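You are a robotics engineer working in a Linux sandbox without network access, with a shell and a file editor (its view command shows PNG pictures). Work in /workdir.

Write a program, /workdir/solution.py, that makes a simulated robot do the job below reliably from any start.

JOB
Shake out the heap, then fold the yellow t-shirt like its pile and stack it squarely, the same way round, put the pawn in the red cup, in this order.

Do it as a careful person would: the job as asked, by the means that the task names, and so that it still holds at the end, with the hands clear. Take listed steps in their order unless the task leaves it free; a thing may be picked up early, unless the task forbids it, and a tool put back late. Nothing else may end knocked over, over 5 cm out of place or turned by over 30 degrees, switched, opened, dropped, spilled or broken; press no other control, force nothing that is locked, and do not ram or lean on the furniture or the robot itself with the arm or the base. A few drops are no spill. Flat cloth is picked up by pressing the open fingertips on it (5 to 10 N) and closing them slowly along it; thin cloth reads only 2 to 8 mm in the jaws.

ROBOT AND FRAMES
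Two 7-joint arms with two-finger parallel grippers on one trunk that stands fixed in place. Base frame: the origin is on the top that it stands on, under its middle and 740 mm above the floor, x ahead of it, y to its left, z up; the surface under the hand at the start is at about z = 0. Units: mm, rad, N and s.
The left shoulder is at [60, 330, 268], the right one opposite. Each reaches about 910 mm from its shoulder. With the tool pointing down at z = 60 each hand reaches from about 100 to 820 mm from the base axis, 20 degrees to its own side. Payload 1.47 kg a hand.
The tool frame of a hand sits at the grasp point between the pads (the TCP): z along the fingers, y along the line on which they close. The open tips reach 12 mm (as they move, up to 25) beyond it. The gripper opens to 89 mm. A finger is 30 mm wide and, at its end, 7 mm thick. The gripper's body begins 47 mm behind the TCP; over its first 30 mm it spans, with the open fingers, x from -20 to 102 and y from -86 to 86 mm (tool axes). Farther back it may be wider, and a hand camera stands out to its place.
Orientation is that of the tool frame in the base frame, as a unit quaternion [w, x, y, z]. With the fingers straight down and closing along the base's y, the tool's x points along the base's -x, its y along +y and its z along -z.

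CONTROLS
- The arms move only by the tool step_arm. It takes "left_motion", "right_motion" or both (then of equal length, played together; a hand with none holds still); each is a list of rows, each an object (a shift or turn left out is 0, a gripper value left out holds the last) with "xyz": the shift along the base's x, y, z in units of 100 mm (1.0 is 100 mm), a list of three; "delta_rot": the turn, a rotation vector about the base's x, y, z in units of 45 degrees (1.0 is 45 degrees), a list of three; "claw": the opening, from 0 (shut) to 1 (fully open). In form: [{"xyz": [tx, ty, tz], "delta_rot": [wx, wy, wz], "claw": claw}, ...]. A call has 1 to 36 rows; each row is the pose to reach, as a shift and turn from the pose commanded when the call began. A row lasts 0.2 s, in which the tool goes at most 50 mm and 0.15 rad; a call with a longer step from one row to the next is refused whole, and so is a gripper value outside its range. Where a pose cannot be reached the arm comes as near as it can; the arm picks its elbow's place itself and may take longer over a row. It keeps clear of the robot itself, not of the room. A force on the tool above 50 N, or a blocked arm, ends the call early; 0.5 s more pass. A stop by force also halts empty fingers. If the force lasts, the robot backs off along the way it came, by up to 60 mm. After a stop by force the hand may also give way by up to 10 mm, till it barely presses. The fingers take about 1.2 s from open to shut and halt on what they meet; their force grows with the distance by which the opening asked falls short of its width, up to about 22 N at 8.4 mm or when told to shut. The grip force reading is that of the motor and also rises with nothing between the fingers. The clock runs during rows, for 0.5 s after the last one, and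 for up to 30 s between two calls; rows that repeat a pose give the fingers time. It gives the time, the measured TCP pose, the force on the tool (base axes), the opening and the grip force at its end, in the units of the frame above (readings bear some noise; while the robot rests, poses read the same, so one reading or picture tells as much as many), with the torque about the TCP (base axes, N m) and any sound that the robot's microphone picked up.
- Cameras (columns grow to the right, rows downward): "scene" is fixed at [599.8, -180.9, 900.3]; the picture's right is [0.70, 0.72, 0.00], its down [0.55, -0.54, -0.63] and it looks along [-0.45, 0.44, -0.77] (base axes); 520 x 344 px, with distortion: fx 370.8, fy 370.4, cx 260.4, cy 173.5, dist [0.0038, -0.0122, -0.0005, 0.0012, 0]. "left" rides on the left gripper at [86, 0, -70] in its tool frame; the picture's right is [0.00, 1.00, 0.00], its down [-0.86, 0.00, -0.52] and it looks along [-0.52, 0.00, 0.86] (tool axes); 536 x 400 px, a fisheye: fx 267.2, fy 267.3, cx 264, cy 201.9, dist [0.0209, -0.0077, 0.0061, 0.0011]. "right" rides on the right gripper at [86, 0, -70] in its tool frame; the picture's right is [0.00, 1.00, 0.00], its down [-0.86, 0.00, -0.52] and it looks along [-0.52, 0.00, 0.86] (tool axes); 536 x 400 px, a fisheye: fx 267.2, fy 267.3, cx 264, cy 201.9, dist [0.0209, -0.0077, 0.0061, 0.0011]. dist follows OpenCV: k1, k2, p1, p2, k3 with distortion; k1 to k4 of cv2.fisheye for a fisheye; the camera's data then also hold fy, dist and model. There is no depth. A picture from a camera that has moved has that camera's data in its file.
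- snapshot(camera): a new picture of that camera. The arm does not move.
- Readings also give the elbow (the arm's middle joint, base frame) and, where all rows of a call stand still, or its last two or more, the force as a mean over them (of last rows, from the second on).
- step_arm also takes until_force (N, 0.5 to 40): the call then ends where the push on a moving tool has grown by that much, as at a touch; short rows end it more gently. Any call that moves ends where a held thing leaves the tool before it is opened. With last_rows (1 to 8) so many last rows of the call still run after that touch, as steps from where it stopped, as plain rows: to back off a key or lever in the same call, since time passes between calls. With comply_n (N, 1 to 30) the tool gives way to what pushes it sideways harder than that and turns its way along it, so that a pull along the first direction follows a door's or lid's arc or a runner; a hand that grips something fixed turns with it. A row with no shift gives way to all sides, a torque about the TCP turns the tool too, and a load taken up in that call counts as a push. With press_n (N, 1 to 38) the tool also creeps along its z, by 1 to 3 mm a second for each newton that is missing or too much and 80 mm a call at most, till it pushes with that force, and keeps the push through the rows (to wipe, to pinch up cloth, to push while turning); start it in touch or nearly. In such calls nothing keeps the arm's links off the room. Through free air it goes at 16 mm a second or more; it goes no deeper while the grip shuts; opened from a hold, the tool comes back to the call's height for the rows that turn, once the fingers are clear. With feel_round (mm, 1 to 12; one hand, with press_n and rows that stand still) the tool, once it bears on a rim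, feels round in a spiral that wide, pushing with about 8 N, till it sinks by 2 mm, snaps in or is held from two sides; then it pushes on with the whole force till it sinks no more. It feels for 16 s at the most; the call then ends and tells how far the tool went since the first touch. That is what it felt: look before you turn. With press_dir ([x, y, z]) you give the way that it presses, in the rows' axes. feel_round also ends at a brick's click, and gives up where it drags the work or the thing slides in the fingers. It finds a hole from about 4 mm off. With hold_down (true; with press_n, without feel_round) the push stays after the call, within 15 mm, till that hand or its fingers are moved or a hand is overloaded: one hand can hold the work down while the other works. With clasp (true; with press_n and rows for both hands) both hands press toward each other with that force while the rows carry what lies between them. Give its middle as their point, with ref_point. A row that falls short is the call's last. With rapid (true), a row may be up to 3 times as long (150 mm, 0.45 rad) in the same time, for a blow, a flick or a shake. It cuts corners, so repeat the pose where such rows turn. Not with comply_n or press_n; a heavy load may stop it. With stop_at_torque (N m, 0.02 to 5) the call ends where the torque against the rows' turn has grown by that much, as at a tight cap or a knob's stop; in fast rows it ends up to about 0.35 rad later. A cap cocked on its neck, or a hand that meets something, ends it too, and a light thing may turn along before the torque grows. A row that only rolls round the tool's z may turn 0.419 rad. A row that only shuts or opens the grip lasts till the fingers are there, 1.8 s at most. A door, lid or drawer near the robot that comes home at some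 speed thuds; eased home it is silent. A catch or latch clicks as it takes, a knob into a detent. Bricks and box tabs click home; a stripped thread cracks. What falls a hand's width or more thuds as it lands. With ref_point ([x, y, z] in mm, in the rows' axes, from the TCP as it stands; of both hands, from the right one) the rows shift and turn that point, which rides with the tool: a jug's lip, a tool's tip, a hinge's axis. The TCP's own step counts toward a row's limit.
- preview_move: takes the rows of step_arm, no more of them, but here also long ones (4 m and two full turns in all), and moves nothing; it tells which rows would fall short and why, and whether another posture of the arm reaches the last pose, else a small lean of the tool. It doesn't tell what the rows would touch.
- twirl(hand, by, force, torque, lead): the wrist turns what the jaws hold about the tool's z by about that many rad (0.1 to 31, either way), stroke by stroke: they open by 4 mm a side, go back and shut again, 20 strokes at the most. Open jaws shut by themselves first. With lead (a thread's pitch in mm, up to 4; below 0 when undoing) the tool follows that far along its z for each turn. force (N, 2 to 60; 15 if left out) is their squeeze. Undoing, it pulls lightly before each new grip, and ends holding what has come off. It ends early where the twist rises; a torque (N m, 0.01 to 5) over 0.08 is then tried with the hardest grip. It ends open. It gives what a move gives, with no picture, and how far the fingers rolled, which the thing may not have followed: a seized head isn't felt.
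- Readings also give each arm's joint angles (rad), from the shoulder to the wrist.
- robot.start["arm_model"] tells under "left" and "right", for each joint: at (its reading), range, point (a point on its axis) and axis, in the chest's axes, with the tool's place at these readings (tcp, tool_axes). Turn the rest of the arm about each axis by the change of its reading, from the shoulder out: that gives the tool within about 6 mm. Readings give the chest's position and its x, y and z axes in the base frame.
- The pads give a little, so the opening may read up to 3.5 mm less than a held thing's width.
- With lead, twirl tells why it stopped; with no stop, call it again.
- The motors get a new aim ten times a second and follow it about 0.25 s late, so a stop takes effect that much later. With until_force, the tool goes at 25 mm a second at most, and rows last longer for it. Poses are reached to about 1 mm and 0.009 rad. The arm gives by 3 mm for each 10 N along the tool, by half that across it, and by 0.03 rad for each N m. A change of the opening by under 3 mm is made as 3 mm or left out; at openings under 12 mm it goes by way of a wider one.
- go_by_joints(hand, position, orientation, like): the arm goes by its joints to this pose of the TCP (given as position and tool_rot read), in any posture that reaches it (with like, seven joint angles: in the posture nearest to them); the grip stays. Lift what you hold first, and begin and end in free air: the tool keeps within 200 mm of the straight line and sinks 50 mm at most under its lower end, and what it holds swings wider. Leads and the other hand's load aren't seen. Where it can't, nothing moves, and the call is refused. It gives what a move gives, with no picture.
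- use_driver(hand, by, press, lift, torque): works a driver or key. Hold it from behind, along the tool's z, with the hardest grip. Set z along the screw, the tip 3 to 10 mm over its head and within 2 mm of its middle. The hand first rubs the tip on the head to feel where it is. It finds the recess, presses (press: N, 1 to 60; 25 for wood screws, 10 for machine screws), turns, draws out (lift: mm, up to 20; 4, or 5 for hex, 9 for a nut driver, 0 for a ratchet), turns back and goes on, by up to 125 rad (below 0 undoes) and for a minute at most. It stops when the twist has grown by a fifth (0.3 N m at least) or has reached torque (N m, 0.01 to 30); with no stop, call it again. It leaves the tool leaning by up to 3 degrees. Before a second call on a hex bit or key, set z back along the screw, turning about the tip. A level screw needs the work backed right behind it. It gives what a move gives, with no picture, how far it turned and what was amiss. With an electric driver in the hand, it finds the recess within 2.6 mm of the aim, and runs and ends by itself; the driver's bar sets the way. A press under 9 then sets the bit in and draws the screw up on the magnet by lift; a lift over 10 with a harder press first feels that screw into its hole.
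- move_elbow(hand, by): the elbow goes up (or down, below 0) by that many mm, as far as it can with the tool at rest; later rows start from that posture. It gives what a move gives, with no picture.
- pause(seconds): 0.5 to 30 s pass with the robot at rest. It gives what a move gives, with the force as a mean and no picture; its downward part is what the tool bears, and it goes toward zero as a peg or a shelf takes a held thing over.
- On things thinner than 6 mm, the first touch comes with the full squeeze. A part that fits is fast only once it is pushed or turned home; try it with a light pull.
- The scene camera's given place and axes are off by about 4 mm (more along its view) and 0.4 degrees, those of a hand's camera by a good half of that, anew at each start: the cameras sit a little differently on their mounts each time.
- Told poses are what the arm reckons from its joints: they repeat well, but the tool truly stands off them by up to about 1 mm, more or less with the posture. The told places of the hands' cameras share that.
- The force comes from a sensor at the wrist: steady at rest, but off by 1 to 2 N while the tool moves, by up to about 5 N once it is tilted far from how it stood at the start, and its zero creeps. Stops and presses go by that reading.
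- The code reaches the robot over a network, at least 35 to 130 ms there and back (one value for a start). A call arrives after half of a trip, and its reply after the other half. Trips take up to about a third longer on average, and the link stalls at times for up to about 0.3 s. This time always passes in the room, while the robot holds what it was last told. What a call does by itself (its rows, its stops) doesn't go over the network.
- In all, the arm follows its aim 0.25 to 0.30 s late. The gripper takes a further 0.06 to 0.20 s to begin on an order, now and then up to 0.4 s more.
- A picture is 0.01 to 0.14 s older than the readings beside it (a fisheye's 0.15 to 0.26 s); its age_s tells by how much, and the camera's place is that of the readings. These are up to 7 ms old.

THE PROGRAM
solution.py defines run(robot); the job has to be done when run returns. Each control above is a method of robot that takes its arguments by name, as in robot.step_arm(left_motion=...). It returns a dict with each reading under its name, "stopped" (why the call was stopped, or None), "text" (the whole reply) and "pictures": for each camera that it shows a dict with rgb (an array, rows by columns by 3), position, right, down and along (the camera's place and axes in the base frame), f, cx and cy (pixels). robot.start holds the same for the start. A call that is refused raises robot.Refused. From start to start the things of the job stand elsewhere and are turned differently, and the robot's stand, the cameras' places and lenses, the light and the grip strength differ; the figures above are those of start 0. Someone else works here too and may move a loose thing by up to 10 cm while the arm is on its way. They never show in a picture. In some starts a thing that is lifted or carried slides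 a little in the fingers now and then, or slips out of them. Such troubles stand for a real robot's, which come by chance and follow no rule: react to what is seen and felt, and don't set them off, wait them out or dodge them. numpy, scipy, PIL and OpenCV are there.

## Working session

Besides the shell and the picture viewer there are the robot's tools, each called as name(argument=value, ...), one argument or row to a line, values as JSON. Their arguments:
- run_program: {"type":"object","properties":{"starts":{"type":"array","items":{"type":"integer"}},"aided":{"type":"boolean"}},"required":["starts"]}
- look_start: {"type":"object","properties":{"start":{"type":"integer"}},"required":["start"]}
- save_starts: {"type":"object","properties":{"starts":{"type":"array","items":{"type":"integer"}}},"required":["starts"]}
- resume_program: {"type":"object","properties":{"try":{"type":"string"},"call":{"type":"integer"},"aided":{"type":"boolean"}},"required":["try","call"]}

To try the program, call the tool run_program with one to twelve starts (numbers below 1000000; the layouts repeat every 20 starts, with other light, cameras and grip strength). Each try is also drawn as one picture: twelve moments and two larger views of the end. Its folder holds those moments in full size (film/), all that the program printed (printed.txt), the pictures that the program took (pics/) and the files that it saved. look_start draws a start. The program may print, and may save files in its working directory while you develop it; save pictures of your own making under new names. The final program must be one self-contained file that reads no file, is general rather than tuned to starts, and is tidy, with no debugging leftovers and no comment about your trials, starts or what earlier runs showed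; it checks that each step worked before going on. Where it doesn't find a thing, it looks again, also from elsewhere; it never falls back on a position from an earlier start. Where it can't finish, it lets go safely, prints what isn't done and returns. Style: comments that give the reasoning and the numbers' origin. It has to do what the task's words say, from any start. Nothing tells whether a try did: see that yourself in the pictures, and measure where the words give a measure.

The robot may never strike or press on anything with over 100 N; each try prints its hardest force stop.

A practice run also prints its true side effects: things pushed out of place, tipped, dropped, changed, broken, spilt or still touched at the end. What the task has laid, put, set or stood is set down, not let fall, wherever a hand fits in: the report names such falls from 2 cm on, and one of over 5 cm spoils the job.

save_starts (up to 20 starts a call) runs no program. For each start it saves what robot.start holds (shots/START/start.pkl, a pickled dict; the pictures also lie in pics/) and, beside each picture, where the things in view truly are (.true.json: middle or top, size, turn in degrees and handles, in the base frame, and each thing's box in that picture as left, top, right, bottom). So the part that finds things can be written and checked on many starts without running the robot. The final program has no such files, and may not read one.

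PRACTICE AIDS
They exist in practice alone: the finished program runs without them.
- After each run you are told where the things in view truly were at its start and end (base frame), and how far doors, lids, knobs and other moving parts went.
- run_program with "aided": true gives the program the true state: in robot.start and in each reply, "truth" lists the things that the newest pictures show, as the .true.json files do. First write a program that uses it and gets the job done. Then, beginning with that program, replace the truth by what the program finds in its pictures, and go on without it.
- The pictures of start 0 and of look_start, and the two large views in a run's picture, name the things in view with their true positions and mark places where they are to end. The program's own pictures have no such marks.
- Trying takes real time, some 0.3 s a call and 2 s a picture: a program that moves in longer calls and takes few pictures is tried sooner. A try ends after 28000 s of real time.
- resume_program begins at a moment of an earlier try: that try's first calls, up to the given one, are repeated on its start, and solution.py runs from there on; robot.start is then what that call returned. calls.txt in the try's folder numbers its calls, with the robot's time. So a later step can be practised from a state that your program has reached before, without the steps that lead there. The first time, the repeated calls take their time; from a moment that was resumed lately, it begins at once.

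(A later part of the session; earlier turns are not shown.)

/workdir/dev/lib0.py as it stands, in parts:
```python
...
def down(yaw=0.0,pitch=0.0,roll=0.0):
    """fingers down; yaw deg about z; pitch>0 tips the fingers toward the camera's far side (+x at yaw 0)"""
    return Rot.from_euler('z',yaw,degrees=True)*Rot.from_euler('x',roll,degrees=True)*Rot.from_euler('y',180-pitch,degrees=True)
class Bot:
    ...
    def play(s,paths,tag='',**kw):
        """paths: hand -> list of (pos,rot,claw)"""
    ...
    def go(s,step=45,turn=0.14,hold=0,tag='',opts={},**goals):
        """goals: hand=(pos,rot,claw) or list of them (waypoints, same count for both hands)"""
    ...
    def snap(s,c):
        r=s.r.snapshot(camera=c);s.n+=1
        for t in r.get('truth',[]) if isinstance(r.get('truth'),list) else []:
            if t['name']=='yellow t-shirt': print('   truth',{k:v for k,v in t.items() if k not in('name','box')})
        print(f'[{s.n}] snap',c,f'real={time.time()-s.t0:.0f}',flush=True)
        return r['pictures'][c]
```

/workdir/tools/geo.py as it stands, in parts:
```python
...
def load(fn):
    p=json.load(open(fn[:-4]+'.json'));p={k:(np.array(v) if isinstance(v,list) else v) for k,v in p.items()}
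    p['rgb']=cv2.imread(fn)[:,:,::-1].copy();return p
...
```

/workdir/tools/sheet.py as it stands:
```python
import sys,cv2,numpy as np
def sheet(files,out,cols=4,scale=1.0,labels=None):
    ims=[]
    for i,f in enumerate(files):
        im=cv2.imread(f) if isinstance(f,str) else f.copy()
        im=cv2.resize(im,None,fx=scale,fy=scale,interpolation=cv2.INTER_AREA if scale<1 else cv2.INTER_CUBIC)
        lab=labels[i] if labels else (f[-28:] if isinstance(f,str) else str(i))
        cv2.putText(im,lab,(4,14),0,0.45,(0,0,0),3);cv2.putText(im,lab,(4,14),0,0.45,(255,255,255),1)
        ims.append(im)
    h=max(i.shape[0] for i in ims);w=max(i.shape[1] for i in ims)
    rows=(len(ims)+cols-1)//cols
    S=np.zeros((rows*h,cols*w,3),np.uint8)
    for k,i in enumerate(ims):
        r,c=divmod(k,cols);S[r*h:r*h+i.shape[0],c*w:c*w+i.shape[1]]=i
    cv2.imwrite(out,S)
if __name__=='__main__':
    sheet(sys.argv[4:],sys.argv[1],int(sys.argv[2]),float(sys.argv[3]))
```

run_program(
  starts=[3],
  aided=true,
)

```text
start 3: the program ran to its end; ended at 17 s after 12 calls; force stops 0; side effects: kite tee is still touched; picture: runs/003_start3/film.png
truly, at the start (base frame, mm): yellow t-shirt middle [369.0, -187.0, 35.0], its own corners (two of the hem, then the upper outer ends) [[468.0, -169.0, 2.0], [381.0, -150.0, 2.0], [291.0, -124.0, 6.0], [407.0, -279.0, 1.0]], the middle of its top edge [273.0, -224.0, 8.0], 22% lying open; pawn middle [210.0, 421.0, 23.0], turned -114.0 degrees; red cup middle [336.0, 450.0, 29.0], turned -84.0 degrees; folded yellow t-shirt middle [402.0, 108.0, 30.0], turned -81.0 degrees; folded yellow t-shirt middle [397.0, 104.0, 10.0], turned -84.0 degrees
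truly, at the end (base frame, mm): yellow t-shirt middle [375.0, -185.0, 441.0], its own corners (two of the hem, then the upper outer ends) [[421.0, -145.0, 334.0], [379.0, -171.0, 425.0], [283.0, -150.0, 419.0], [435.0, -219.0, 315.0]], the middle of its top edge [312.0, -218.0, 385.0], 14% lying open; pawn middle [210.0, 421.0, 23.0], turned -114.0 degrees; red cup middle [336.0, 450.0, 29.0], turned -84.0 degrees; folded yellow t-shirt middle [402.0, 108.0, 30.0], turned -81.0 degrees; folded yellow t-shirt middle [397.0, 104.0, 10.0], turned -84.0 degrees
 real=32  stop=None L [300.0, 330.1, 400.2] F[0.2, 0.1, -0.3] o=89.0 g=0.1 R [368.5, -187.1, 50.5] F[0.2, 0.1, 1.0] o=12.2 g=21.9
time_s: 7.3
left_position: [300.0, 330.1, 400.2]
left_tool_rot: [-0.216, 0.0, 0.976, -0.001]
left_contact_force: [0.2, 0.1, -0.3]
left_mean force: [0.19, 0.06, -0.27]
left_wrist_torque: [-0.01, 0.05, 0.0]
left_opening: 89.0
left_gripper_force: 0.1
left_joint angles: [-0.576, -0.436, 0.419, 1.899, 0.089, 2.073, 2.937]
left_elbow: [3.9, 267.9, 553.7]
right_position: [368.5, -187.1, 50.5]
right_tool_rot: [0.001, 0.002, 1.0, 0.002]
right_contact_force: [0.2, 0.1, 1.0]
right_mean force: [0.09, 0.18, 0.8]
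right_wrist_torque: [-0.03, 0.02, -0.01]
right_opening: 12.2
right_gripper_force: 21.9
right_joint angles: [0.323, -0.061, 0.113, 2.716, 0.019, 0.483, -2.719]
right_elbow: [91.0, -313.0, 563.9]
right joints allow a turn about the tool's z of: [5.76, -0.349]
chest position: [-0.0, -0.0, 268.1]
chest axes: [[1.0, 0.0, 0.0], [0.0, 1.0, 0.0], [0.0, 0.0, 1.0]]
[7] t=9.9 real=59  stop=None L [300.1, 330.1, 400.2] F[0.2, 0.0, -0.3] o=89.0 g=0.0 R [368.6, -186.9, 499.6] F[0.1, 0.2, -0.5] o=12.2 g=22.0
   truth {'centre': [375.0, -185.0, 441.0], 'corners': [[475.0, -230.0, 379.0], [420.0, -109.0, 371.0], [287.0, -136.0, 429.0], [313.0, -227.0, 381.0]], 'top_z': 533.0, 'own_corners': [[422.0, -144.0, 335.0], [379.0, -171.0, 425.0], [283.0, -149.0, 421.0], [436.0, -219.0, 315.0]], 'lies_open': 0.14, 'neck': [311.0, -219.0, 386.0]}
[8] snap scene real=61
[9] t=13.5 real=83  stop=None L [300.1, 192.6, 350.3] F[-0.7, -0.3, -0.3] o=89.0 g=0.0 R [368.7, -186.5, 499.8] F[0.3, 0.1, -0.5] o=12.2 g=21.4
   truth {'centre': [375.0, -185.0, 441.0], 'corners': [[474.0, -230.0, 378.0], [419.0, -110.0, 369.0], [288.0, -137.0, 427.0], [314.0, -226.0, 380.0]], 'top_z': 533.0, 'own_corners': [[421.0, -145.0, 334.0], [379.0, -171.0, 425.0], [283.0, -150.0, 419.0], [435.0, -219.0, 315.0]], 'lies_open': 0.14, 'neck': [312.0, -218.0, 385.0]}
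[10] snap left real=86
   truth {'centre': [375.0, -185.0, 441.0], 'corners': [[473.0, -230.0, 378.0], [419.0, -110.0, 369.0], [288.0, -137.0, 427.0], [314.0, -226.0, 380.0]], 'top_z': 533.0, 'own_corners': [[421.0, -145.0, 334.0], [379.0, -171.0, 425.0], [283.0, -150.0, 419.0], [436.0, -219.0, 315.0]], 'lies_open': 0.14, 'neck': [312.0, -218.0, 385.0]}
[11] snap right real=89
[11] t=16.6 real=105 pause stop=None L [300.1, 193.0, 350.3] F[-0.6, -0.3, -0.3] o=89.0 g=0.0 R [368.7, -186.5, 499.8] F[-0.1, -0.1, -0.7] o=12.2 g=21.3
```

```bash
ls /workdir/runs/*
```

```text
/workdir/runs/002_start1:
pics

/workdir/runs/003_start3:
calls.txt
film
film.png
pics
printed.txt
solution.py
```

```bash
cd /workdir; cat runs/003_start3/calls.txt; head -c 3500 runs/003_start3/printed.txt; ls runs/003_start3/pics runs/003_start3/film; python3 tools/sheet.py view/a.png 3 1 runs/003_start3/pics/0{0[1-9],1*}*.png
```

```text
1 1.6 s step_arm
2 1.7 s snapshot
3 1.8 s snapshot
4 3.9 s step_arm
5 4.0 s snapshot
6 7.3 s step_arm
7 9.9 s step_arm
8 10.0 s snapshot
9 13.5 s step_arm
10 13.6 s snapshot
11 13.9 s snapshot
12 16.6 s pause
[{'name': 'yellow t-shirt', 'centre': [369.0, -187.0, 35.0], 'corners': [[464.0, -147.0, 2.0], [298.0, -115.0, 7.0], [271.0, -231.0, 3.0], [413.0, -291.0, 4.0]], 'top_z': 121.0, 'own_corners': [[468.0, -169.0, 2.0], [381.0, -150.0, 2.0], [291.0, -124.0, 6.0], [407.0, -279.0, 1.0]], 'lies_open': 0.22, 'neck': [273.0, -224.0, 8.0]}, {'name': 'pawn', 'centre': [210.0, 421.0, 23.0], 'size': [24.0, 24.0, 46.0], 'yaw': -114.0, 'tilt': 0, 'foot_top_z': [0.0, 46.0]}, {'name': 'red cup', 'centre': [336.0, 450.0, 29.0], 'size': [92.0, 90.0, 58.0], 'yaw': -84.0, 'tilt': 0, 'foot_top_z': [0.0, 58.0]}, {'name': 'folded yellow t-shirt', 'centre': [402.0, 108.0, 30.0], 'size':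 [180.0, 199.0, 20.0], 'yaw': -81.0, 'tilt': 0, 'foot_top_z': [20.0, 41.0]}, {'name': 'folded yellow t-shirt', 'centre': [397.0, 104.0, 10.0], 'size': [180.0, 199.0, 20.0], 'yaw': -84.0, 'tilt': 0, 'foot_top_z': [-2.0, 22.0]}]
[1] t=1.6 real=1  stop=None L [300.0, 330.2, 400.2] F[0.3, -0.1, -0.4] o=89.0 g=0.0 R [368.8, -187.2, 300.2] F[0.1, -0.2, 0.1] o=89.0 g=0.2
time_s: 1.6
left_position: [300.0, 330.2, 400.2]
left_tool_rot: [-0.215, 0.0, 0.977, 0.0]
left_contact_force: [0.3, -0.1, -0.4]
left_wrist_torque: [0.01, 0.08, -0.01]
left_opening: 89.0
left_gripper_force: 0.0
left_joint angles: [-0.576, -0.44, 0.419, 1.901, 0.089, 2.07, 2.937]
left_elbow: [3.2, 267.9, 553.9]
right_position: [368.8, -187.2, 300.2]
right_tool_rot: [-0.214, 0.001, 0.977, 0.001]
right_contact_force: [0.1, -0.2, 0.1]
right_wrist_torque: [0.01, 0.02, 0.0]
right_opening: 89.0
right_gripper_force: 0.2
right_joint angles: [0.297, -0.127, 0.03, 1.951, 0.141, 1.726, -2.82]
right_elbow: [74.1, -324.0, 565.0]
left joints allow a turn about the tool's z of: [6.283, -1.92]
right joints allow a turn about the tool's z of: [5.934, -0.175]
chest position: [-0.0, -0.0, 268.1]
chest axes: [[1.0, -0.0001, 0.0], [0.0001, 1.0, 0.0], [0.0, 0.0, 1.0]] dict_keys(['stopped', 'text', 'time_s', 'left_position', 'left_tool_rot', 'left_contact_force', 'left_wrist_torque', 'left_opening', 'left_gripper_force', 'left_joint angles', 'left_elbow', 'right_position', 'right_tool_rot', 'right_contact_force', 'right_wrist_torque', 'right_opening', 'right_gripper_force', 'right_joint angles', 'right_elbow', "left joints allow a turn about the tool's z of", "right joints allow a turn about the tool's z of", 'chest position', 'chest axes', 'truth', 'pictures']) dict_keys([])
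   truth {'centre': [369.0, -187.0, 35.0], 'corners': [[464.0, -147.0, 2.0], [298.0, -115.0, 7.0], [271.0, -231.0, 3.0], [413.0, -291.0, 4.0]], 'top_z': 121.0, 'own_corners': [[468.0, -169.0, 2.0], [381.0, -150.0, 2.0], [291.0, -124.0, 6.0], [407.0, -279.0, 1.0]], 'lies_open': 0.22, 'neck': [273.0, -224.0, 8.0]}
[2] snap right real=3
   truth {'centre': [369.0, -187.0, 35.0], 'corners': [[464.0, -147.0, 2.0], [298.0, -115.0, 7.0], [271.0, -231.0, 3.0], [413.0, -291.0, 4.0]], 'top_z': 121.0, 'own_corners': [[468.0, -169.0, 2.0], [381.0, -150.0, 2.0], [291.0, -124.0, 6.0], [407.0, -279.0, 1.0]], 'lies_open': 0.22, 'neck': [273.0, -224.0, 8.0]}
[3] snap left real=4
[4] t=3.9 real=8  stop=None L [300.0, 330.1, 400.2] F[0.2, 0.1, -0.2] o=89.0 g=0.0 R [369.0, -186.9, 50.8] F[0.0, 0.3, -0.1] o=89.0 g=0.2
   truth {'centre': [370.0, -186.0, 24.0], 'corners': [[464.0, -147.0, 2.0], [297.0, -115.0, 8.0], [272.0, -232.0, 7.0], [413.0, -291.0, 4.0]], 'top_z': 83.0, 'own_corners': [[469.0, -169.0, 2.0], [381.0, -150.0, 1.0], [290.0, -124.0, 6.0], [407.0, -279.0, 1.0]], 'lies_open': 0.2runs/003_start3/film:
00_0s.png
01_0s.png
02_7s.png
03_7s.png
04_7s.png
05_10s.png
06_10s.png
07_17s.png
08_17s.png
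09_17s.png
10_17s.png
11_17s.png

runs/003_start3/pics:
000_left.json
000_left.png
000_right.json
000_right.png
000_scene.json
000_scene.png
002_right.json
002_right.png
003_left.json
003_left.png
005_right.json
005_right.png
009_scene.json
009_scene.png
011_left.json
011_left.png
012_right.json
012_right.png
```

View /workdir/runs/003_start3/film.png

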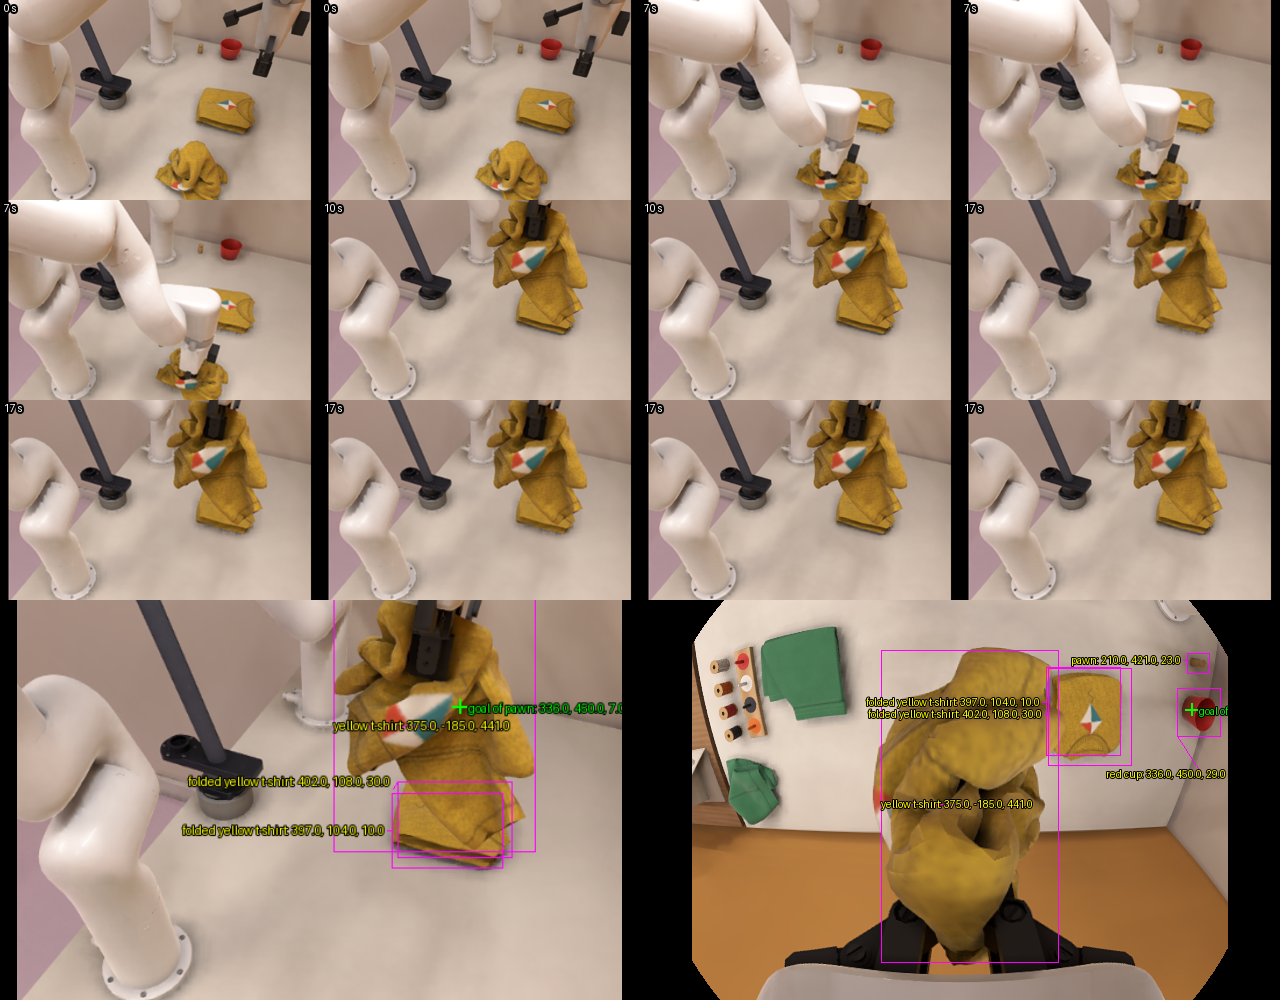

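View /workdir/view/a.png

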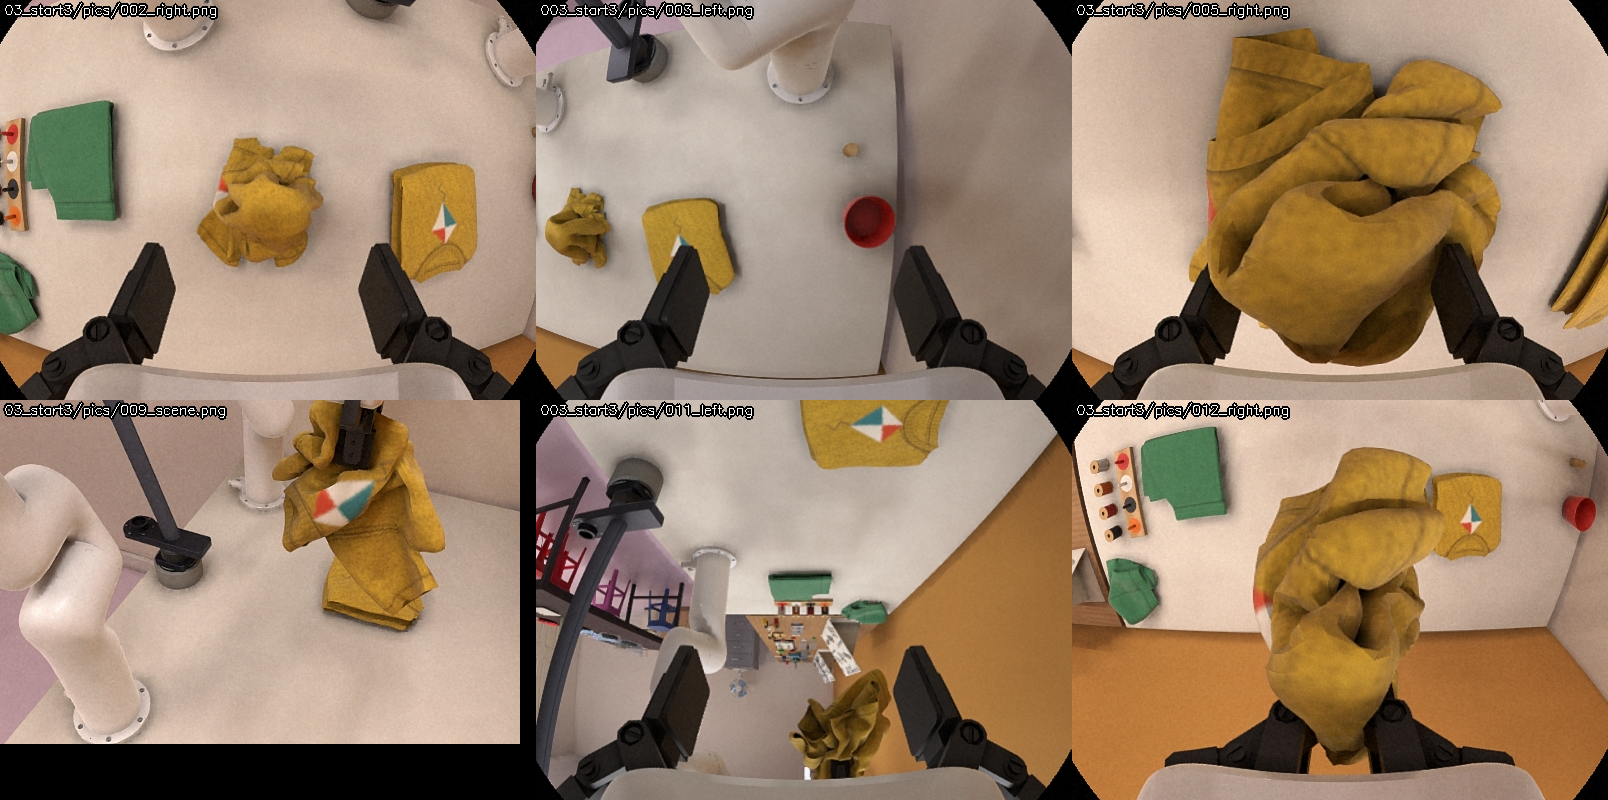

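```bash
cd /workdir; cat > tools/mk.py <<'E'
# usage: mk.py files...  -> solution.py, with a table that tells the start number from the hand's first pose (practice only)
import sys,pickle
K={tuple(pickle.load(open(f'shots/{s}/start.pkl','rb'))['right_position']):s for s in range(20)}
src=''.join(open(f).read()+'\n' for f in sys.argv[1:])
src+=f'''
def start_no(robot):
    K={K!r}
    p=np.array(robot.start['right_position'])
    return K[min(K,key=lambda k:np.linalg.norm(p-k))]
'''
open('solution.py','w').write(src)
E
cat > dev/e2.py <<'E'
def run(robot):
    b=Bot(robot);s=start_no(robot);print('START',s,time.strftime('%X'))
    heap=[t for t in robot.start['truth'] if t['name']=='yellow t-shirt'][0]
    k={3:0,4:0,9:3,1:3,5:2,7:0}[s]
    c=np.array(heap['centre']);p=np.array(heap['own_corners'][k])
    d=(p-c)[:2];d/=np.linalg.norm(d);x,y=p[:2]-d*15
    op={3:.5,4:.35,9:.5,1:.35,5:.5,7:.7}[s]
    b.go(right=[([x,y,200],down(10),op),([x,y,45],down(10))],left=([350,200,400],down(-20)))
    b.snap('right')
    r=b.go(right=([x,y,0],None),step=5,opts=dict(until_force=5));print(r['text'])
    r=b.play({'right':[(*b.cmd['right'],c) for c in np.linspace(op,0,6)]+[(*b.cmd['right'],0)]*2},press_n=7);print(r['text'])
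    b.snap('right')
    b.go(right=[([x,y,200],None),([380,-200,620],down(30,60))],left=([380,250,400],down(-90,45)))
    b.snap('left')
    P,R=b.cmd['right']
    path=[]
    for i in range(3): path+=[(P+[0,0,90],R,None)]*1+[(P-[0,0,20],R,None)]*1
    b.play({'right':path+[(P,R,None)]*2},rapid=True)
    b.snap('left');b.snap('scene')
    print(time.strftime('%X'))
E
python3 tools/mk.py dev/lib0.py dev/e2.py
```

```text
(no output)
```

run_program(
  starts=[3,4,9,1,5,7],
  aided=true,
)

```text
start 3: the program ran to its end; ended at 20 s after 10 calls; force stops 0; side effects: kite tee is still touched; picture: runs/004_start3/film.png
truly, at the start (base frame, mm): yellow t-shirt middle [369.0, -187.0, 35.0], its own corners (two of the hem, then the upper outer ends) [[468.0, -169.0, 2.0], [381.0, -150.0, 2.0], [291.0, -124.0, 6.0], [407.0, -279.0, 1.0]], the middle of its top edge [273.0, -224.0, 8.0], 22% lying open; pawn middle [210.0, 421.0, 23.0], turned -114.0 degrees; red cup middle [336.0, 450.0, 29.0], turned -84.0 degrees; folded yellow t-shirt middle [402.0, 108.0, 30.0], turned -81.0 degrees; folded yellow t-shirt middle [397.0, 104.0, 10.0], turned -84.0 degrees
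truly, at the end (base frame, mm): yellow t-shirt middle [387.0, -202.0, 459.0], its own corners (two of the hem, then the upper outer ends) [[399.0, -188.0, 616.0], [418.0, -170.0, 351.0], [370.0, -254.0, 263.0], [452.0, -175.0, 461.0]], the middle of its top edge [388.0, -213.0, 378.0], 11% lying open; red cup middle [336.0, 450.0, 29.0], turned -84.0 degrees; folded yellow t-shirt middle [402.0, 108.0, 30.0], turned -81.0 degrees; folded yellow t-shirt middle [397.0, 104.0, 10.0], turned -84.0 degrees
 0.985, 0.0]
left_contact_force: [-0.1, -0.1, 0.0]
left_mean force: [-0.02, -0.03, 0.01]
left_wrist_torque: [0.02, -0.01, -0.01]
left_opening: 89.0
left_gripper_force: 0.1
left_joint angles: [-0.405, -0.627, 0.527, 2.002, 0.3, 1.696, 2.864]
left_elbow: [-53.8, 252.9, 531.9]
right_position: [454.6, -171.8, 29.1]
right_tool_rot: [-0.002, -0.087, 0.996, -0.001]
right_contact_force: [0.1, -1.5, 6.7]
right_mean force: [0.29, -1.31, 6.92]
right_wrist_torque: [-0.11, 0.07, 0.02]
right_opening: 9.0
right_gripper_force: 2.9
right_joint angles: [0.319, 0.234, 0.059, 2.412, -0.03, 0.499, -2.913]
right_elbow: [172.0, -290.2, 541.0]
right joints allow a turn about the tool's z of: [6.283, -0.175]
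chest position: [-0.0, -0.0, 268.1]
chest axes: [[1.0, 0.0, 0.0001], [0.0, 1.0, 0.0], [-0.0001, 0.0, 1.0]]
   truth {'centre': [372.0, -188.0, 31.0], 'corners': [[464.0, -150.0, 1.0], [298.0, -115.0, 8.0], [272.0, -232.0, 5.0], [413.0, -291.0, 4.0]], 'top_z': 107.0, 'own_corners': [[465.0, -173.0, 10.0], [381.0, -149.0, 1.0], [291.0, -124.0, 7.0], [407.0, -279.0, 1.0]], 'lies_open': 0.23, 'neck': [274.0, -225.0, 10.0]}
[5] snap right real=59
[6] t=17.7 real=83  stop=None L [379.8, 250.3, 399.7] F[-0.1, -0.2, -0.2] o=89.0 g=0.1 R [378.6, -199.4, 616.9] F[0.1, 0.4, -1.0] o=4.5 g=17.6
   truth {'centre': [386.0, -199.0, 463.0], 'corners': [[474.0, -211.0, 468.0], [446.0, -157.0, 548.0], [307.0, -202.0, 374.0], [358.0, -258.0, 288.0]], 'top_z': 622.0, 'own_corners': [[399.0, -188.0, 616.0], [420.0, -166.0, 357.0], [359.0, -250.0, 270.0], [468.0, -175.0, 469.0]], 'lies_open': 0.12, 'neck': [390.0, -203.0, 381.0]}
[7] snap left real=86
[8] t=20.1 real=96  stop=None L [379.8, 250.3, 399.7] F[-0.2, 0.1, 0.0] o=89.0 g=0.0 R [378.2, -199.6, 617.4] F[0.0, -0.1, -0.7] o=4.5 g=17.1
   truth {'centre': [386.0, -202.0, 459.0], 'corners': [[466.0, -204.0, 461.0], [368.0, -148.0, 533.0], [312.0, -220.0, 367.0], [380.0, -265.0, 290.0]], 'top_z': 622.0, 'own_corners': [[399.0, -188.0, 617.0], [416.0, -169.0, 351.0], [371.0, -257.0, 263.0], [449.0, -172.0, 461.0]], 'lies_open': 0.12, 'neck': [389.0, -213.0, 378.0]}
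[9] snap left real=98
   truth {'centre': [387.0, -202.0, 459.0], 'corners': [[465.0, -208.0, 461.0], [380.0, -147.0, 531.0], [314.0, -219.0, 366.0], [379.0, -263.0, 290.0]], 'top_z': 622.0, 'own_corners': [[399.0, -188.0, 617.0], [419.0, -169.0, 351.0], [371.0, -255.0, 263.0], [449.0, -177.0, 460.0]], 'lies_open': 0.11, 'neck': [388.0, -214.0, 378.0]}
[10] snap scene real=99
09:41:00

start 4: the program ran to its end; ended at 17 s after 10 calls; force stops 1, the hardest at 50 N; side effects: kite tee is still touched; picture: runs/004_start4/film.png
truly, at the start (base frame, mm): yellow t-shirt middle [371.0, -193.0, 35.0], its own corners (two of the hem, then the upper outer ends) [[272.0, -211.0, 2.0], [359.0, -230.0, 2.0], [449.0, -256.0, 6.0], [333.0, -101.0, 1.0]], the middle of its top edge [467.0, -156.0, 8.0], 23% lying open; pawn middle [201.0, 392.0, 23.0], turned -56.0 degrees; red cup middle [322.0, 367.0, 29.0], turned -107.0 degrees; folded yellow t-shirt middle [428.0, 140.0, 30.0], turned -105.0 degrees; folded yellow t-shirt middle [418.0, 134.0, 10.0], turned -108.0 degrees
truly, at the end (base frame, mm): yellow t-shirt middle [371.0, -184.0, 24.0], its own corners (two of the hem, then the upper outer ends) [[280.0, -206.0, 4.0], [357.0, -234.0, 1.0], [449.0, -252.0, 8.0], [331.0, -103.0, 1.0]], the middle of its top edge [467.0, -154.0, 10.0], 22% lying open; pawn middle [201.0, 392.0, 23.0], turned -56.0 degrees; red cup middle [322.0, 367.0, 29.0], turned -107.0 degrees; folded green shorts middle [296.0, -537.0, 23.0], turned -89.0 degrees; folded green shorts middle [283.0, -547.0, 7.0], turned -91.0 degrees; folded yellow t-shirt middle [418.0, 134.0, 10.0], turned -108.0 degrees; folded yellow t-shirt middle [428.0, 140.0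, 30.0], turned -105.0 degrees
, -0.312, 2.011, -0.162, 1.651, -2.882]
left_elbow: [5.0, 424.0, 544.9]
right_position: [287.8, -207.3, 28.4]
right_tool_rot: [0.003, -0.088, 0.996, 0.001]
right_contact_force: [-0.1, 0.0, 6.1]
right_mean force: [-0.16, 0.49, 6.81]
right_wrist_torque: [0.02, -0.03, 0.0]
right_opening: 5.6
right_gripper_force: 3.7
right_joint angles: [0.501, -0.23, -0.009, 3.0, -0.009, 0.365, -2.815]
right_elbow: [46.1, -338.3, 565.1]
right joints allow a turn about the tool's z of: [5.061, -1.047]
chest position: [-0.1, 0.1, 267.8]
chest axes: [[1.0, 0.0, 0.0001], [0.0, 1.0, 0.0], [-0.0001, 0.0, 1.0]]
   truth {'centre': [365.0, -192.0, 31.0], 'corners': [[466.0, -146.0, 4.0], [327.0, -88.0, 4.0], [273.0, -216.0, 2.0], [442.0, -264.0, 8.0]], 'top_z': 119.0, 'own_corners': [[277.0, -206.0, 1.0], [359.0, -231.0, 2.0], [449.0, -255.0, 6.0], [333.0, -101.0, 1.0]], 'lies_open': 0.22, 'neck': [465.0, -154.0, 9.0]}
[5] snap right real=57
[6] t=14.5 real=67  stop=stopped in row 1 (left hand): the arm was blocked (forearm on something outside); the commanded pose is now the measured one L [351.1, 201.2, 400.1] F[-0.2, 0.3, 0.1] o=88.8 g=0.1 R [287.9, -207.3, 28.8] F[0.3, 0.0, 2.6] o=5.6 g=3.9
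   truth {'centre': [365.0, -192.0, 31.0], 'corners': [[466.0, -146.0, 4.0], [327.0, -88.0, 4.0], [273.0, -216.0, 2.0], [442.0, -264.0, 8.0]], 'top_z': 119.0, 'own_corners': [[277.0, -206.0, 1.0], [359.0, -231.0, 2.0], [449.0, -255.0, 6.0], [333.0, -101.0, 1.0]], 'lies_open': 0.22, 'neck': [465.0, -154.0, 9.0]}
[7] snap left real=69
[8] t=16.9 real=83  stop=stopped in row 8 (right hand): the force on the tool passed its limit at 50 N (the readings are from after the stop); the commanded pose is now the measured one L [350.6, 200.6, 400.1] F[0.0, -0.2, 0.3] o=88.8 g=0.1 R [292.5, -205.1, 29.8] F[-0.8, -0.4, 5.0] o=5.3 g=2.8
   truth {'centre': [371.0, -184.0, 24.0], 'corners': [[469.0, -148.0, 3.0], [324.0, -91.0, 6.0], [279.0, -209.0, 3.0], [442.0, -260.0, 10.0]], 'top_z': 82.0, 'own_corners': [[280.0, -206.0, 4.0], [357.0, -234.0, 1.0], [450.0, -252.0, 8.0], [331.0, -103.0, 1.0]], 'lies_open': 0.22, 'neck': [467.0, -154.0, 10.0]}
[9] snap left real=84
   truth {'centre': [371.0, -184.0, 24.0], 'corners': [[469.0, -147.0, 3.0], [324.0, -91.0, 6.0], [279.0, -209.0, 3.0], [442.0, -260.0, 10.0]], 'top_z': 80.0, 'own_corners': [[280.0, -206.0, 4.0], [357.0, -234.0, 1.0], [449.0, -252.0, 8.0], [331.0, -103.0, 1.0]], 'lies_open': 0.22, 'neck': [467.0, -154.0, 10.0]}
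[10] snap scene real=86
09:40:46

start 9: the program ran to its end; ended at 16 s after 10 calls; force stops 0; side effects: kite tee is still touched; picture: runs/004_start9/film.png
truly, at the start (base frame, mm): yellow t-shirt middle [371.0, -193.0, 35.0], its own corners (two of the hem, then the upper outer ends) [[272.0, -211.0, 2.0], [359.0, -230.0, 2.0], [449.0, -256.0, 6.0], [333.0, -101.0, 1.0]], the middle of its top edge [467.0, -156.0, 8.0], 23% lying open; pawn middle [186.0, 430.0, 23.0], turned -53.0 degrees; red cup middle [319.0, 421.0, 29.0], turned -99.0 degrees; folded yellow t-shirt middle [308.0, 105.0, 30.0], turned -103.0 degrees; folded yellow t-shirt middle [298.0, 99.0, 10.0], turned -106.0 degrees
truly, at the end (base frame, mm): yellow t-shirt middle [404.0, -189.0, 381.0], its own corners (two of the hem, then the upper outer ends) [[380.0, -104.0, 338.0], [378.0, -247.0, 185.0], [410.0, -168.0, 201.0], [397.0, -190.0, 607.0]], the middle of its top edge [449.0, -221.0, 411.0], 13% lying open; pawn middle [186.0, 430.0, 23.0], turned -53.0 degrees; red cup middle [319.0, 421.0, 29.0], turned -99.0 degrees; folded yellow t-shirt middle [308.0, 105.0, 30.0], turned -103.0 degrees; folded yellow t-shirt middle [298.0, 99.0, 10.0], turned -106.0 degrees
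71, 0.985, 0.001]
left_contact_force: [0.0, -0.1, -0.1]
left_mean force: [-0.01, -0.05, -0.08]
left_wrist_torque: [0.01, 0.01, -0.02]
left_opening: 88.7
left_gripper_force: 0.1
left_joint angles: [-0.716, -0.759, 0.665, 1.986, 0.445, 1.777, 2.697]
left_elbow: [-48.0, 192.8, 509.0]
right_position: [339.4, -114.5, 29.6]
right_tool_rot: [0.001, -0.085, 0.996, 0.0]
right_contact_force: [-0.2, -0.9, 5.9]
right_mean force: [-0.07, -1.15, 6.57]
right_wrist_torque: [-0.05, -0.08, 0.0]
right_opening: 4.0
right_gripper_force: 25.1
right_joint angles: [0.426, 0.051, 0.225, 2.676, -0.03, 0.414, -2.634]
right_elbow: [115.0, -291.9, 558.2]
right joints allow a turn about the tool's z of: [5.76, -0.349]
chest position: [0.1, 0.0, 268.0]
chest axes: [[1.0, 0.0, 0.0001], [0.0, 1.0, 0.0], [-0.0001, 0.0, 1.0]]
   truth {'centre': [368.0, -173.0, 27.0], 'corners': [[466.0, -140.0, 3.0], [282.0, -108.0, 14.0], [283.0, -243.0, 3.0], [438.0, -251.0, 9.0]], 'top_z': 101.0, 'own_corners': [[272.0, -211.0, 2.0], [358.0, -229.0, 2.0], [445.0, -242.0, 8.0], [340.0, -114.0, 7.0]], 'lies_open': 0.22, 'neck': [464.0, -145.0, 11.0]}
[5] snap right real=36
[6] t=12.8 real=61  stop=None L [379.4, 250.4, 399.2] F[0.0, 0.0, -0.7] o=88.7 g=0.0 R [379.2, -200.3, 617.6] F[0.2, 0.5, -0.4] o=3.7 g=25.7
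   truth {'centre': [408.0, -191.0, 384.0], 'corners': [[448.0, -137.0, 286.0], [351.0, -122.0, 337.0], [343.0, -251.0, 269.0], [451.0, -256.0, 223.0]], 'top_z': 624.0, 'own_corners': [[351.0, -122.0, 337.0], [409.0, -270.0, 198.0], [409.0, -154.0, 203.0], [397.0, -190.0, 607.0]], 'lies_open': 0.15, 'neck': [458.0, -196.0, 410.0]}
[7] snap left real=63
[8] t=15.2 real=74  stop=None L [379.5, 250.2, 399.2] F[0.0, 0.2, -0.7] o=88.7 g=0.0 R [379.2, -200.0, 617.8] F[0.0, 0.1, -0.6] o=3.7 g=25.7
   truth {'centre': [403.0, -188.0, 381.0], 'corners': [[469.0, -215.0, 242.0], [375.0, -104.0, 338.0], [320.0, -217.0, 268.0], [377.0, -261.0, 203.0]], 'top_z': 624.0, 'own_corners': [[375.0, -104.0, 338.0], [381.0, -250.0, 186.0], [406.0, -165.0, 201.0], [397.0, -190.0, 607.0]], 'lies_open': 0.13, 'neck': [450.0, -218.0, 411.0]}
[9] snap left real=75
   truth {'centre': [403.0, -188.0, 381.0], 'corners': [[469.0, -219.0, 242.0], [379.0, -104.0, 338.0], [318.0, -212.0, 268.0], [374.0, -258.0, 203.0]], 'top_z': 624.0, 'own_corners': [[379.0, -104.0, 338.0], [379.0, -249.0, 186.0], [409.0, -167.0, 201.0], [397.0, -190.0, 607.0]], 'lies_open': 0.13, 'neck': [449.0, -220.0, 411.0]}
[10] snap scene real=76
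09:40:38

start 1: the program ran to its end; ended at 13 s after 10 calls; force stops 1, the hardest at 50 N; side effects: kite tee is still touched; picture: runs/004_start1/film.png
truly, at the start (base frame, mm): yellow t-shirt middle [319.0, -237.0, 35.0], its own corners (two of the hem, then the upper outer ends) [[418.0, -219.0, 2.0], [331.0, -200.0, 2.0], [241.0, -174.0, 6.0], [357.0, -329.0, 1.0]], the middle of its top edge [223.0, -274.0, 8.0], 22% lying open; pawn middle [277.0, 366.0, 23.0], turned -62.0 degrees; red cup middle [367.0, 284.0, 29.0], turned -105.0 degrees; folded yellow t-shirt middle [211.0, 98.0, 30.0], turned -102.0 degrees; folded yellow t-shirt middle [202.0, 92.0, 10.0], turned -104.0 degrees
truly, at the end (base frame, mm): yellow t-shirt middle [323.0, -258.0, 25.0], its own corners (two of the hem, then the upper outer ends) [[418.0, -219.0, 2.0], [331.0, -200.0, 2.0], [247.0, -195.0, 12.0], [351.0, -324.0, 4.0]], the middle of its top edge [240.0, -316.0, 9.0], 24% lying open; pawn middle [277.0, 366.0, 23.0], turned -62.0 degrees; red cup middle [367.0, 284.0, 29.0], turned -105.0 degrees; folded green shorts middle [246.0, -587.0, 23.0], turned -89.0 degrees; folded green shorts middle [233.0, -597.0, 7.0], turned -91.0 degrees; folded yellow t-shirt middle [211.0, 98.0, 30.0], turned -102.0 degrees; folded yellow t-shirt middle [202.0, 92.0, 10.0], turned -104.0 degrees; reel holder middle [260.0, -750.0, 22.0], turned 0.0 degrees
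, 1.628, -3.058]
left_elbow: [-27.0, 371.9, 550.1]
right_position: [353.2, -314.8, 27.3]
right_tool_rot: [0.0, -0.088, 0.996, 0.002]
right_contact_force: [-0.7, 0.3, 7.0]
right_mean force: [-0.53, -0.25, 6.85]
right_wrist_torque: [-0.01, -0.02, 0.01]
right_opening: 2.5
right_gripper_force: 28.2
right_joint angles: [0.824, -0.152, -0.85, 2.871, -0.295, 0.387, -3.063]
right_elbow: [82.1, -364.0, 563.1]
right joints allow a turn about the tool's z of: [6.283, -0.524]
chest position: [-0.1, -0.1, 268.2]
chest axes: [[1.0, 0.0, 0.0001], [0.0, 1.0, -0.0001], [-0.0001, 0.0001, 1.0]]
   truth {'centre': [321.0, -243.0, 32.0], 'corners': [[414.0, -197.0, 3.0], [250.0, -171.0, 8.0], [225.0, -286.0, 3.0], [390.0, -322.0, 2.0]], 'top_z': 116.0, 'own_corners': [[418.0, -219.0, 2.0], [331.0, -200.0, 1.0], [243.0, -181.0, 7.0], [358.0, -316.0, 0.0]], 'lies_open': 0.22, 'neck': [227.0, -279.0, 9.0]}
[5] snap right real=42
[6] t=10.9 real=48  stop=stopped in row 2 (left hand): the arm was blocked (forearm on something outside); the commanded pose is now the measured one L [351.5, 202.8, 399.9] F[0.2, -0.3, -0.3] o=88.9 g=0.0 R [352.6, -314.0, 29.5] F[-0.2, 0.2, 0.3] o=2.2 g=27.8
   truth {'centre': [320.0, -243.0, 32.0], 'corners': [[414.0, -197.0, 3.0], [250.0, -171.0, 8.0], [225.0, -287.0, 3.0], [381.0, -329.0, 2.0]], 'top_z': 115.0, 'own_corners': [[418.0, -219.0, 2.0], [331.0, -200.0, 1.0], [243.0, -180.0, 7.0], [353.0, -324.0, 1.0]], 'lies_open': 0.22, 'neck': [227.0, -279.0, 9.0]}
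[7] snap left real=50
[8] t=13.1 real=61  stop=stopped in row 3 (right hand): the force on the tool passed its limit at 50 N (the readings are from after the stop); the commanded pose is now the measured one L [351.9, 203.3, 399.4] F[0.0, -0.4, -0.3] o=88.9 g=0.1 R [354.3, -313.2, 30.6] F[-1.7, -0.5, 6.5] o=2.2 g=28.4
   truth {'centre': [323.0, -258.0, 25.0], 'corners': [[407.0, -187.0, 3.0], [272.0, -171.0, 9.0], [239.0, -325.0, 6.0], [409.0, -338.0, 15.0]], 'top_z': 99.0, 'own_corners': [[418.0, -219.0, 2.0], [331.0, -200.0, 2.0], [247.0, -195.0, 12.0], [351.0, -324.0, 4.0]], 'lies_open': 0.24, 'neck': [240.0, -316.0, 9.0]}
[9] snap left real=64
   truth {'centre': [323.0, -258.0, 25.0], 'corners': [[407.0, -187.0, 3.0], [272.0, -171.0, 9.0], [239.0, -325.0, 6.0], [409.0, -338.0, 15.0]], 'top_z': 99.0, 'own_corners': [[418.0, -219.0, 2.0], [331.0, -200.0, 2.0], [247.0, -195.0, 12.0], [351.0, -324.0, 4.0]], 'lies_open': 0.24, 'neck': [240.0, -316.0, 9.0]}
[10] snap scene real=65
09:40:26

start 5: the program ran to its end; ended at 18 s after 10 calls; force stops 0; side effects: kite tee is still touched; pressed on wallx- with the arm or base; picture: runs/004_start5/film.png
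truly, at the start (base frame, mm): yellow t-shirt middle [319.0, -237.0, 35.0], its own corners (two of the hem, then the upper outer ends) [[418.0, -219.0, 2.0], [331.0, -200.0, 2.0], [241.0, -174.0, 6.0], [357.0, -329.0, 1.0]], the middle of its top edge [223.0, -274.0, 8.0], 22% lying open; pawn middle [157.0, 268.0, 23.0], turned -67.0 degrees; red cup middle [321.0, 273.0, 29.0], turned -110.0 degrees; folded yellow t-shirt middle [274.0, 69.0, 30.0], turned -75.0 degrees; folded yellow t-shirt middle [270.0, 64.0, 10.0], turned -78.0 degrees
truly, at the end (base frame, mm): yellow t-shirt middle [314.0, -233.0, 32.0], its own corners (two of the hem, then the upper outer ends) [[419.0, -218.0, 2.0], [331.0, -196.0, 1.0], [248.0, -183.0, 45.0], [355.0, -329.0, 1.0]], the middle of its top edge [221.0, -271.0, 10.0], 23% lying open; pawn middle [157.0, 268.0, 23.0], turned -67.0 degrees; red cup middle [321.0, 273.0, 29.0], turned -110.0 degrees; folded yellow t-shirt middle [270.0, 64.0, 10.0], turned -78.0 degrees; folded yellow t-shirt middle [274.0, 69.0, 30.0], turned -75.0 degrees; folded green shorts middle [246.0, -587.0, 23.0], turned -89.0 degrees; folded green shorts middle [233.0, -597.0, 7.0], turned -91.0 degrees
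_elbow: [-28.0, 369.9, 550.0]
right_position: [255.0, -182.8, 31.0]
right_tool_rot: [0.005, -0.082, 0.997, -0.001]
right_contact_force: [1.0, -1.6, 6.9]
right_mean force: [0.56, -1.36, 6.52]
right_wrist_torque: [-0.06, -0.03, -0.03]
right_opening: 3.2
right_gripper_force: 23.7
right_joint angles: [1.286, -0.386, -0.84, 3.012, -0.67, 0.476, -2.21]
right_elbow: [76.2, -415.0, 553.1]
right joints allow a turn about the tool's z of: [6.109, -1.222]
chest position: [0.0, 0.0, 268.0]
chest axes: [[1.0, 0.0, 0.0001], [0.0, 1.0, 0.0], [-0.0001, 0.0, 1.0]]
hardest press of base, trunk or arm so far: 57 N
stops so far: 1
   truth {'centre': [317.0, -231.0, 32.0], 'corners': [[414.0, -197.0, 3.0], [288.0, -149.0, 13.0], [220.0, -272.0, 3.0], [361.0, -341.0, 5.0]], 'top_z': 117.0, 'own_corners': [[418.0, -219.0, 2.0], [331.0, -196.0, 1.0], [249.0, -183.0, 5.0], [355.0, -329.0, 1.0]], 'lies_open': 0.23, 'neck': [222.0, -264.0, 8.0]}
[5] snap right real=40
[6] t=16.5 real=51  stop=stopped in row 2 (left hand): the arm was blocked (forearm on something outside); the commanded pose is now the measured one L [355.9, 206.0, 397.1] F[0.1, 0.1, 0.1] o=88.7 g=0.1 R [253.8, -184.2, 34.2] F[0.3, -0.1, 0.7] o=3.2 g=23.6
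   truth {'centre': [316.0, -232.0, 32.0], 'corners': [[414.0, -197.0, 2.0], [317.0, -140.0, 8.0], [220.0, -273.0, 3.0], [361.0, -341.0, 5.0]], 'top_z': 116.0, 'own_corners': [[418.0, -219.0, 2.0], [331.0, -196.0, 1.0], [248.0, -185.0, 9.0], [355.0, -329.0, 1.0]], 'lies_open': 0.23, 'neck': [222.0, -266.0, 8.0]}
[7] snap left real=54
[8] t=17.6 real=60  stop=stopped in row 2 (left hand): the arm was blocked (forearm on something outside); the commanded pose is now the measured one L [356.5, 206.4, 396.8] F[0.2, 0.1, 0.1] o=88.7 g=0.1 R [254.4, -182.8, 70.6] F[0.0, 0.1, -0.5] o=3.2 g=22.8
   truth {'centre': [315.0, -233.0, 32.0], 'corners': [[414.0, -196.0, 3.0], [292.0, -150.0, 13.0], [220.0, -275.0, 2.0], [361.0, -341.0, 5.0]], 'top_z': 108.0, 'own_corners': [[419.0, -218.0, 2.0], [331.0, -196.0, 1.0], [248.0, -183.0, 45.0], [355.0, -329.0, 1.0]], 'lies_open': 0.23, 'neck': [221.0, -271.0, 10.0]}
[9] snap left real=61
   truth {'centre': [314.0, -233.0, 32.0], 'corners': [[414.0, -196.0, 2.0], [292.0, -151.0, 14.0], [220.0, -275.0, 2.0], [361.0, -341.0, 5.0]], 'top_z': 108.0, 'own_corners': [[419.0, -218.0, 2.0], [331.0, -196.0, 1.0], [248.0, -183.0, 45.0], [355.0, -329.0, 1.0]], 'lies_open': 0.23, 'neck': [221.0, -271.0, 10.0]}
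[10] snap scene real=62
09:40:22

start 7: the program ran to its end; ended at 21 s after 11 calls; force stops 1, the hardest at 50 N; side effects: kite tee is still touched; picture: runs/004_start7/film.png
truly, at the start (base frame, mm): yellow t-shirt middle [319.0, -237.0, 35.0], its own corners (two of the hem, then the upper outer ends) [[418.0, -219.0, 2.0], [331.0, -200.0, 2.0], [241.0, -174.0, 6.0], [357.0, -329.0, 1.0]], the middle of its top edge [223.0, -274.0, 8.0], 22% lying open; pawn middle [175.0, 244.0, 23.0], turned -78.0 degrees; red cup middle [272.0, 350.0, 29.0], turned -122.0 degrees; folded yellow t-shirt middle [345.0, 107.0, 30.0], turned -78.0 degrees; folded yellow t-shirt middle [340.0, 103.0, 10.0], turned -80.0 degrees
truly, at the end (base frame, mm): yellow t-shirt middle [336.0, -236.0, 23.0], its own corners (two of the hem, then the upper outer ends) [[421.0, -217.0, 18.0], [339.0, -189.0, 1.0], [241.0, -185.0, 8.0], [398.0, -299.0, 1.0]], the middle of its top edge [250.0, -286.0, 10.0], 21% lying open; pawn middle [175.0, 244.0, 23.0], turned -78.0 degrees; red cup middle [272.0, 350.0, 29.0], turned -122.0 degrees; folded yellow t-shirt middle [340.0, 103.0, 10.0], turned -80.0 degrees; folded yellow t-shirt middle [345.0, 107.0, 30.0], turned -78.0 degrees; folded green shorts middle [246.0, -587.0, 23.0], turned -89.0 degrees; folded green shorts middle [233.0, -597.0, 7.0], turned -91.0 degrees
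.1, -221.3, 28.9]
right_tool_rot: [-0.002, -0.079, 0.997, 0.001]
right_contact_force: [0.1, -0.6, 6.8]
right_mean force: [0.29, -0.79, 7.78]
right_wrist_torque: [-0.07, 0.12, 0.02]
right_opening: 5.6
right_gripper_force: 20.3
right_joint angles: [2.171, -0.253, -1.944, 2.616, -0.511, 0.49, -2.621]
right_elbow: [152.0, -378.0, 547.0]
right joints allow a turn about the tool's z of: [5.934, -0.873]
chest position: [0.0, -0.1, 268.0]
chest axes: [[1.0, 0.0, 0.0001], [0.0, 1.0, -0.0001], [-0.0001, 0.0001, 1.0]]
hardest press of base, trunk or arm so far: 57 N
stops so far: 1
   truth {'centre': [323.0, -238.0, 30.0], 'corners': [[420.0, -219.0, 17.0], [248.0, -166.0, 9.0], [224.0, -284.0, 4.0], [368.0, -338.0, 5.0]], 'top_z': 106.0, 'own_corners': [[420.0, -219.0, 17.0], [331.0, -199.0, 1.0], [241.0, -175.0, 7.0], [361.0, -326.0, 1.0]], 'lies_open': 0.22, 'neck': [225.0, -276.0, 10.0]}
[6] snap right real=47
[7] t=18.1 real=56  stop=stopped in row 2 (left hand): the arm was blocked (forearm on something outside); the commanded pose is now the measured one L [359.5, 201.2, 388.2] F[0.0, -0.1, 0.1] o=88.8 g=0.1 R [403.2, -220.6, 32.0] F[0.1, -0.2, 0.6] o=5.2 g=20.0
   truth {'centre': [322.0, -238.0, 30.0], 'corners': [[414.0, -208.0, 2.0], [248.0, -166.0, 8.0], [223.0, -283.0, 4.0], [368.0, -338.0, 5.0]], 'top_z': 102.0, 'own_corners': [[418.0, -218.0, 21.0], [331.0, -199.0, 1.0], [241.0, -175.0, 7.0], [361.0, -326.0, 1.0]], 'lies_open': 0.22, 'neck': [225.0, -276.0, 10.0]}
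[8] snap left real=58
[9] t=21.2 real=76  stop=stopped in row 5 (right hand): the force on the tool passed its limit at 50 N (the readings are from after the stop); the commanded pose is now the measured one L [359.9, 201.2, 387.8] F[0.0, -0.2, 0.2] o=88.8 g=0.2 R [407.2, -219.8, 30.2] F[-0.5, -0.3, 3.1] o=5.2 g=20.1
   truth {'centre': [336.0, -236.0, 23.0], 'corners': [[434.0, -222.0, 6.0], [246.0, -175.0, 10.0], [250.0, -292.0, 3.0], [407.0, -306.0, 8.0]], 'top_z': 72.0, 'own_corners': [[421.0, -217.0, 18.0], [339.0, -189.0, 1.0], [241.0, -185.0, 8.0], [398.0, -299.0, 1.0]], 'lies_open': 0.21, 'neck': [250.0, -286.0, 10.0]}
[10] snap left real=78
   truth {'centre': [336.0, -235.0, 23.0], 'corners': [[434.0, -222.0, 6.0], [246.0, -175.0, 9.0], [250.0, -292.0, 3.0], [407.0, -306.0, 8.0]], 'top_z': 72.0, 'own_corners': [[421.0, -217.0, 18.0], [339.0, -189.0, 1.0], [241.0, -185.0, 8.0], [398.0, -299.0, 1.0]], 'lies_open': 0.21, 'neck': [250.0, -286.0, 10.0]}
[11] snap scene real=79
09:40:40
```

```bash
cd /workdir; for d in runs/00[4-9]*; do echo $d; head -1 $d/printed.txt; tail -1 $d/printed.txt; done
```

```text
runs/004_start1
START 1 09:39:21
09:40:26
runs/004_start3
START 3 09:39:21
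09:41:00
runs/004_start4
START 4 09:39:20
09:40:46
runs/004_start5
START 5 09:39:20
09:40:22
runs/004_start7
START 7 09:39:21
09:40:40
runs/004_start9
START 9 09:39:22
09:40:38
```

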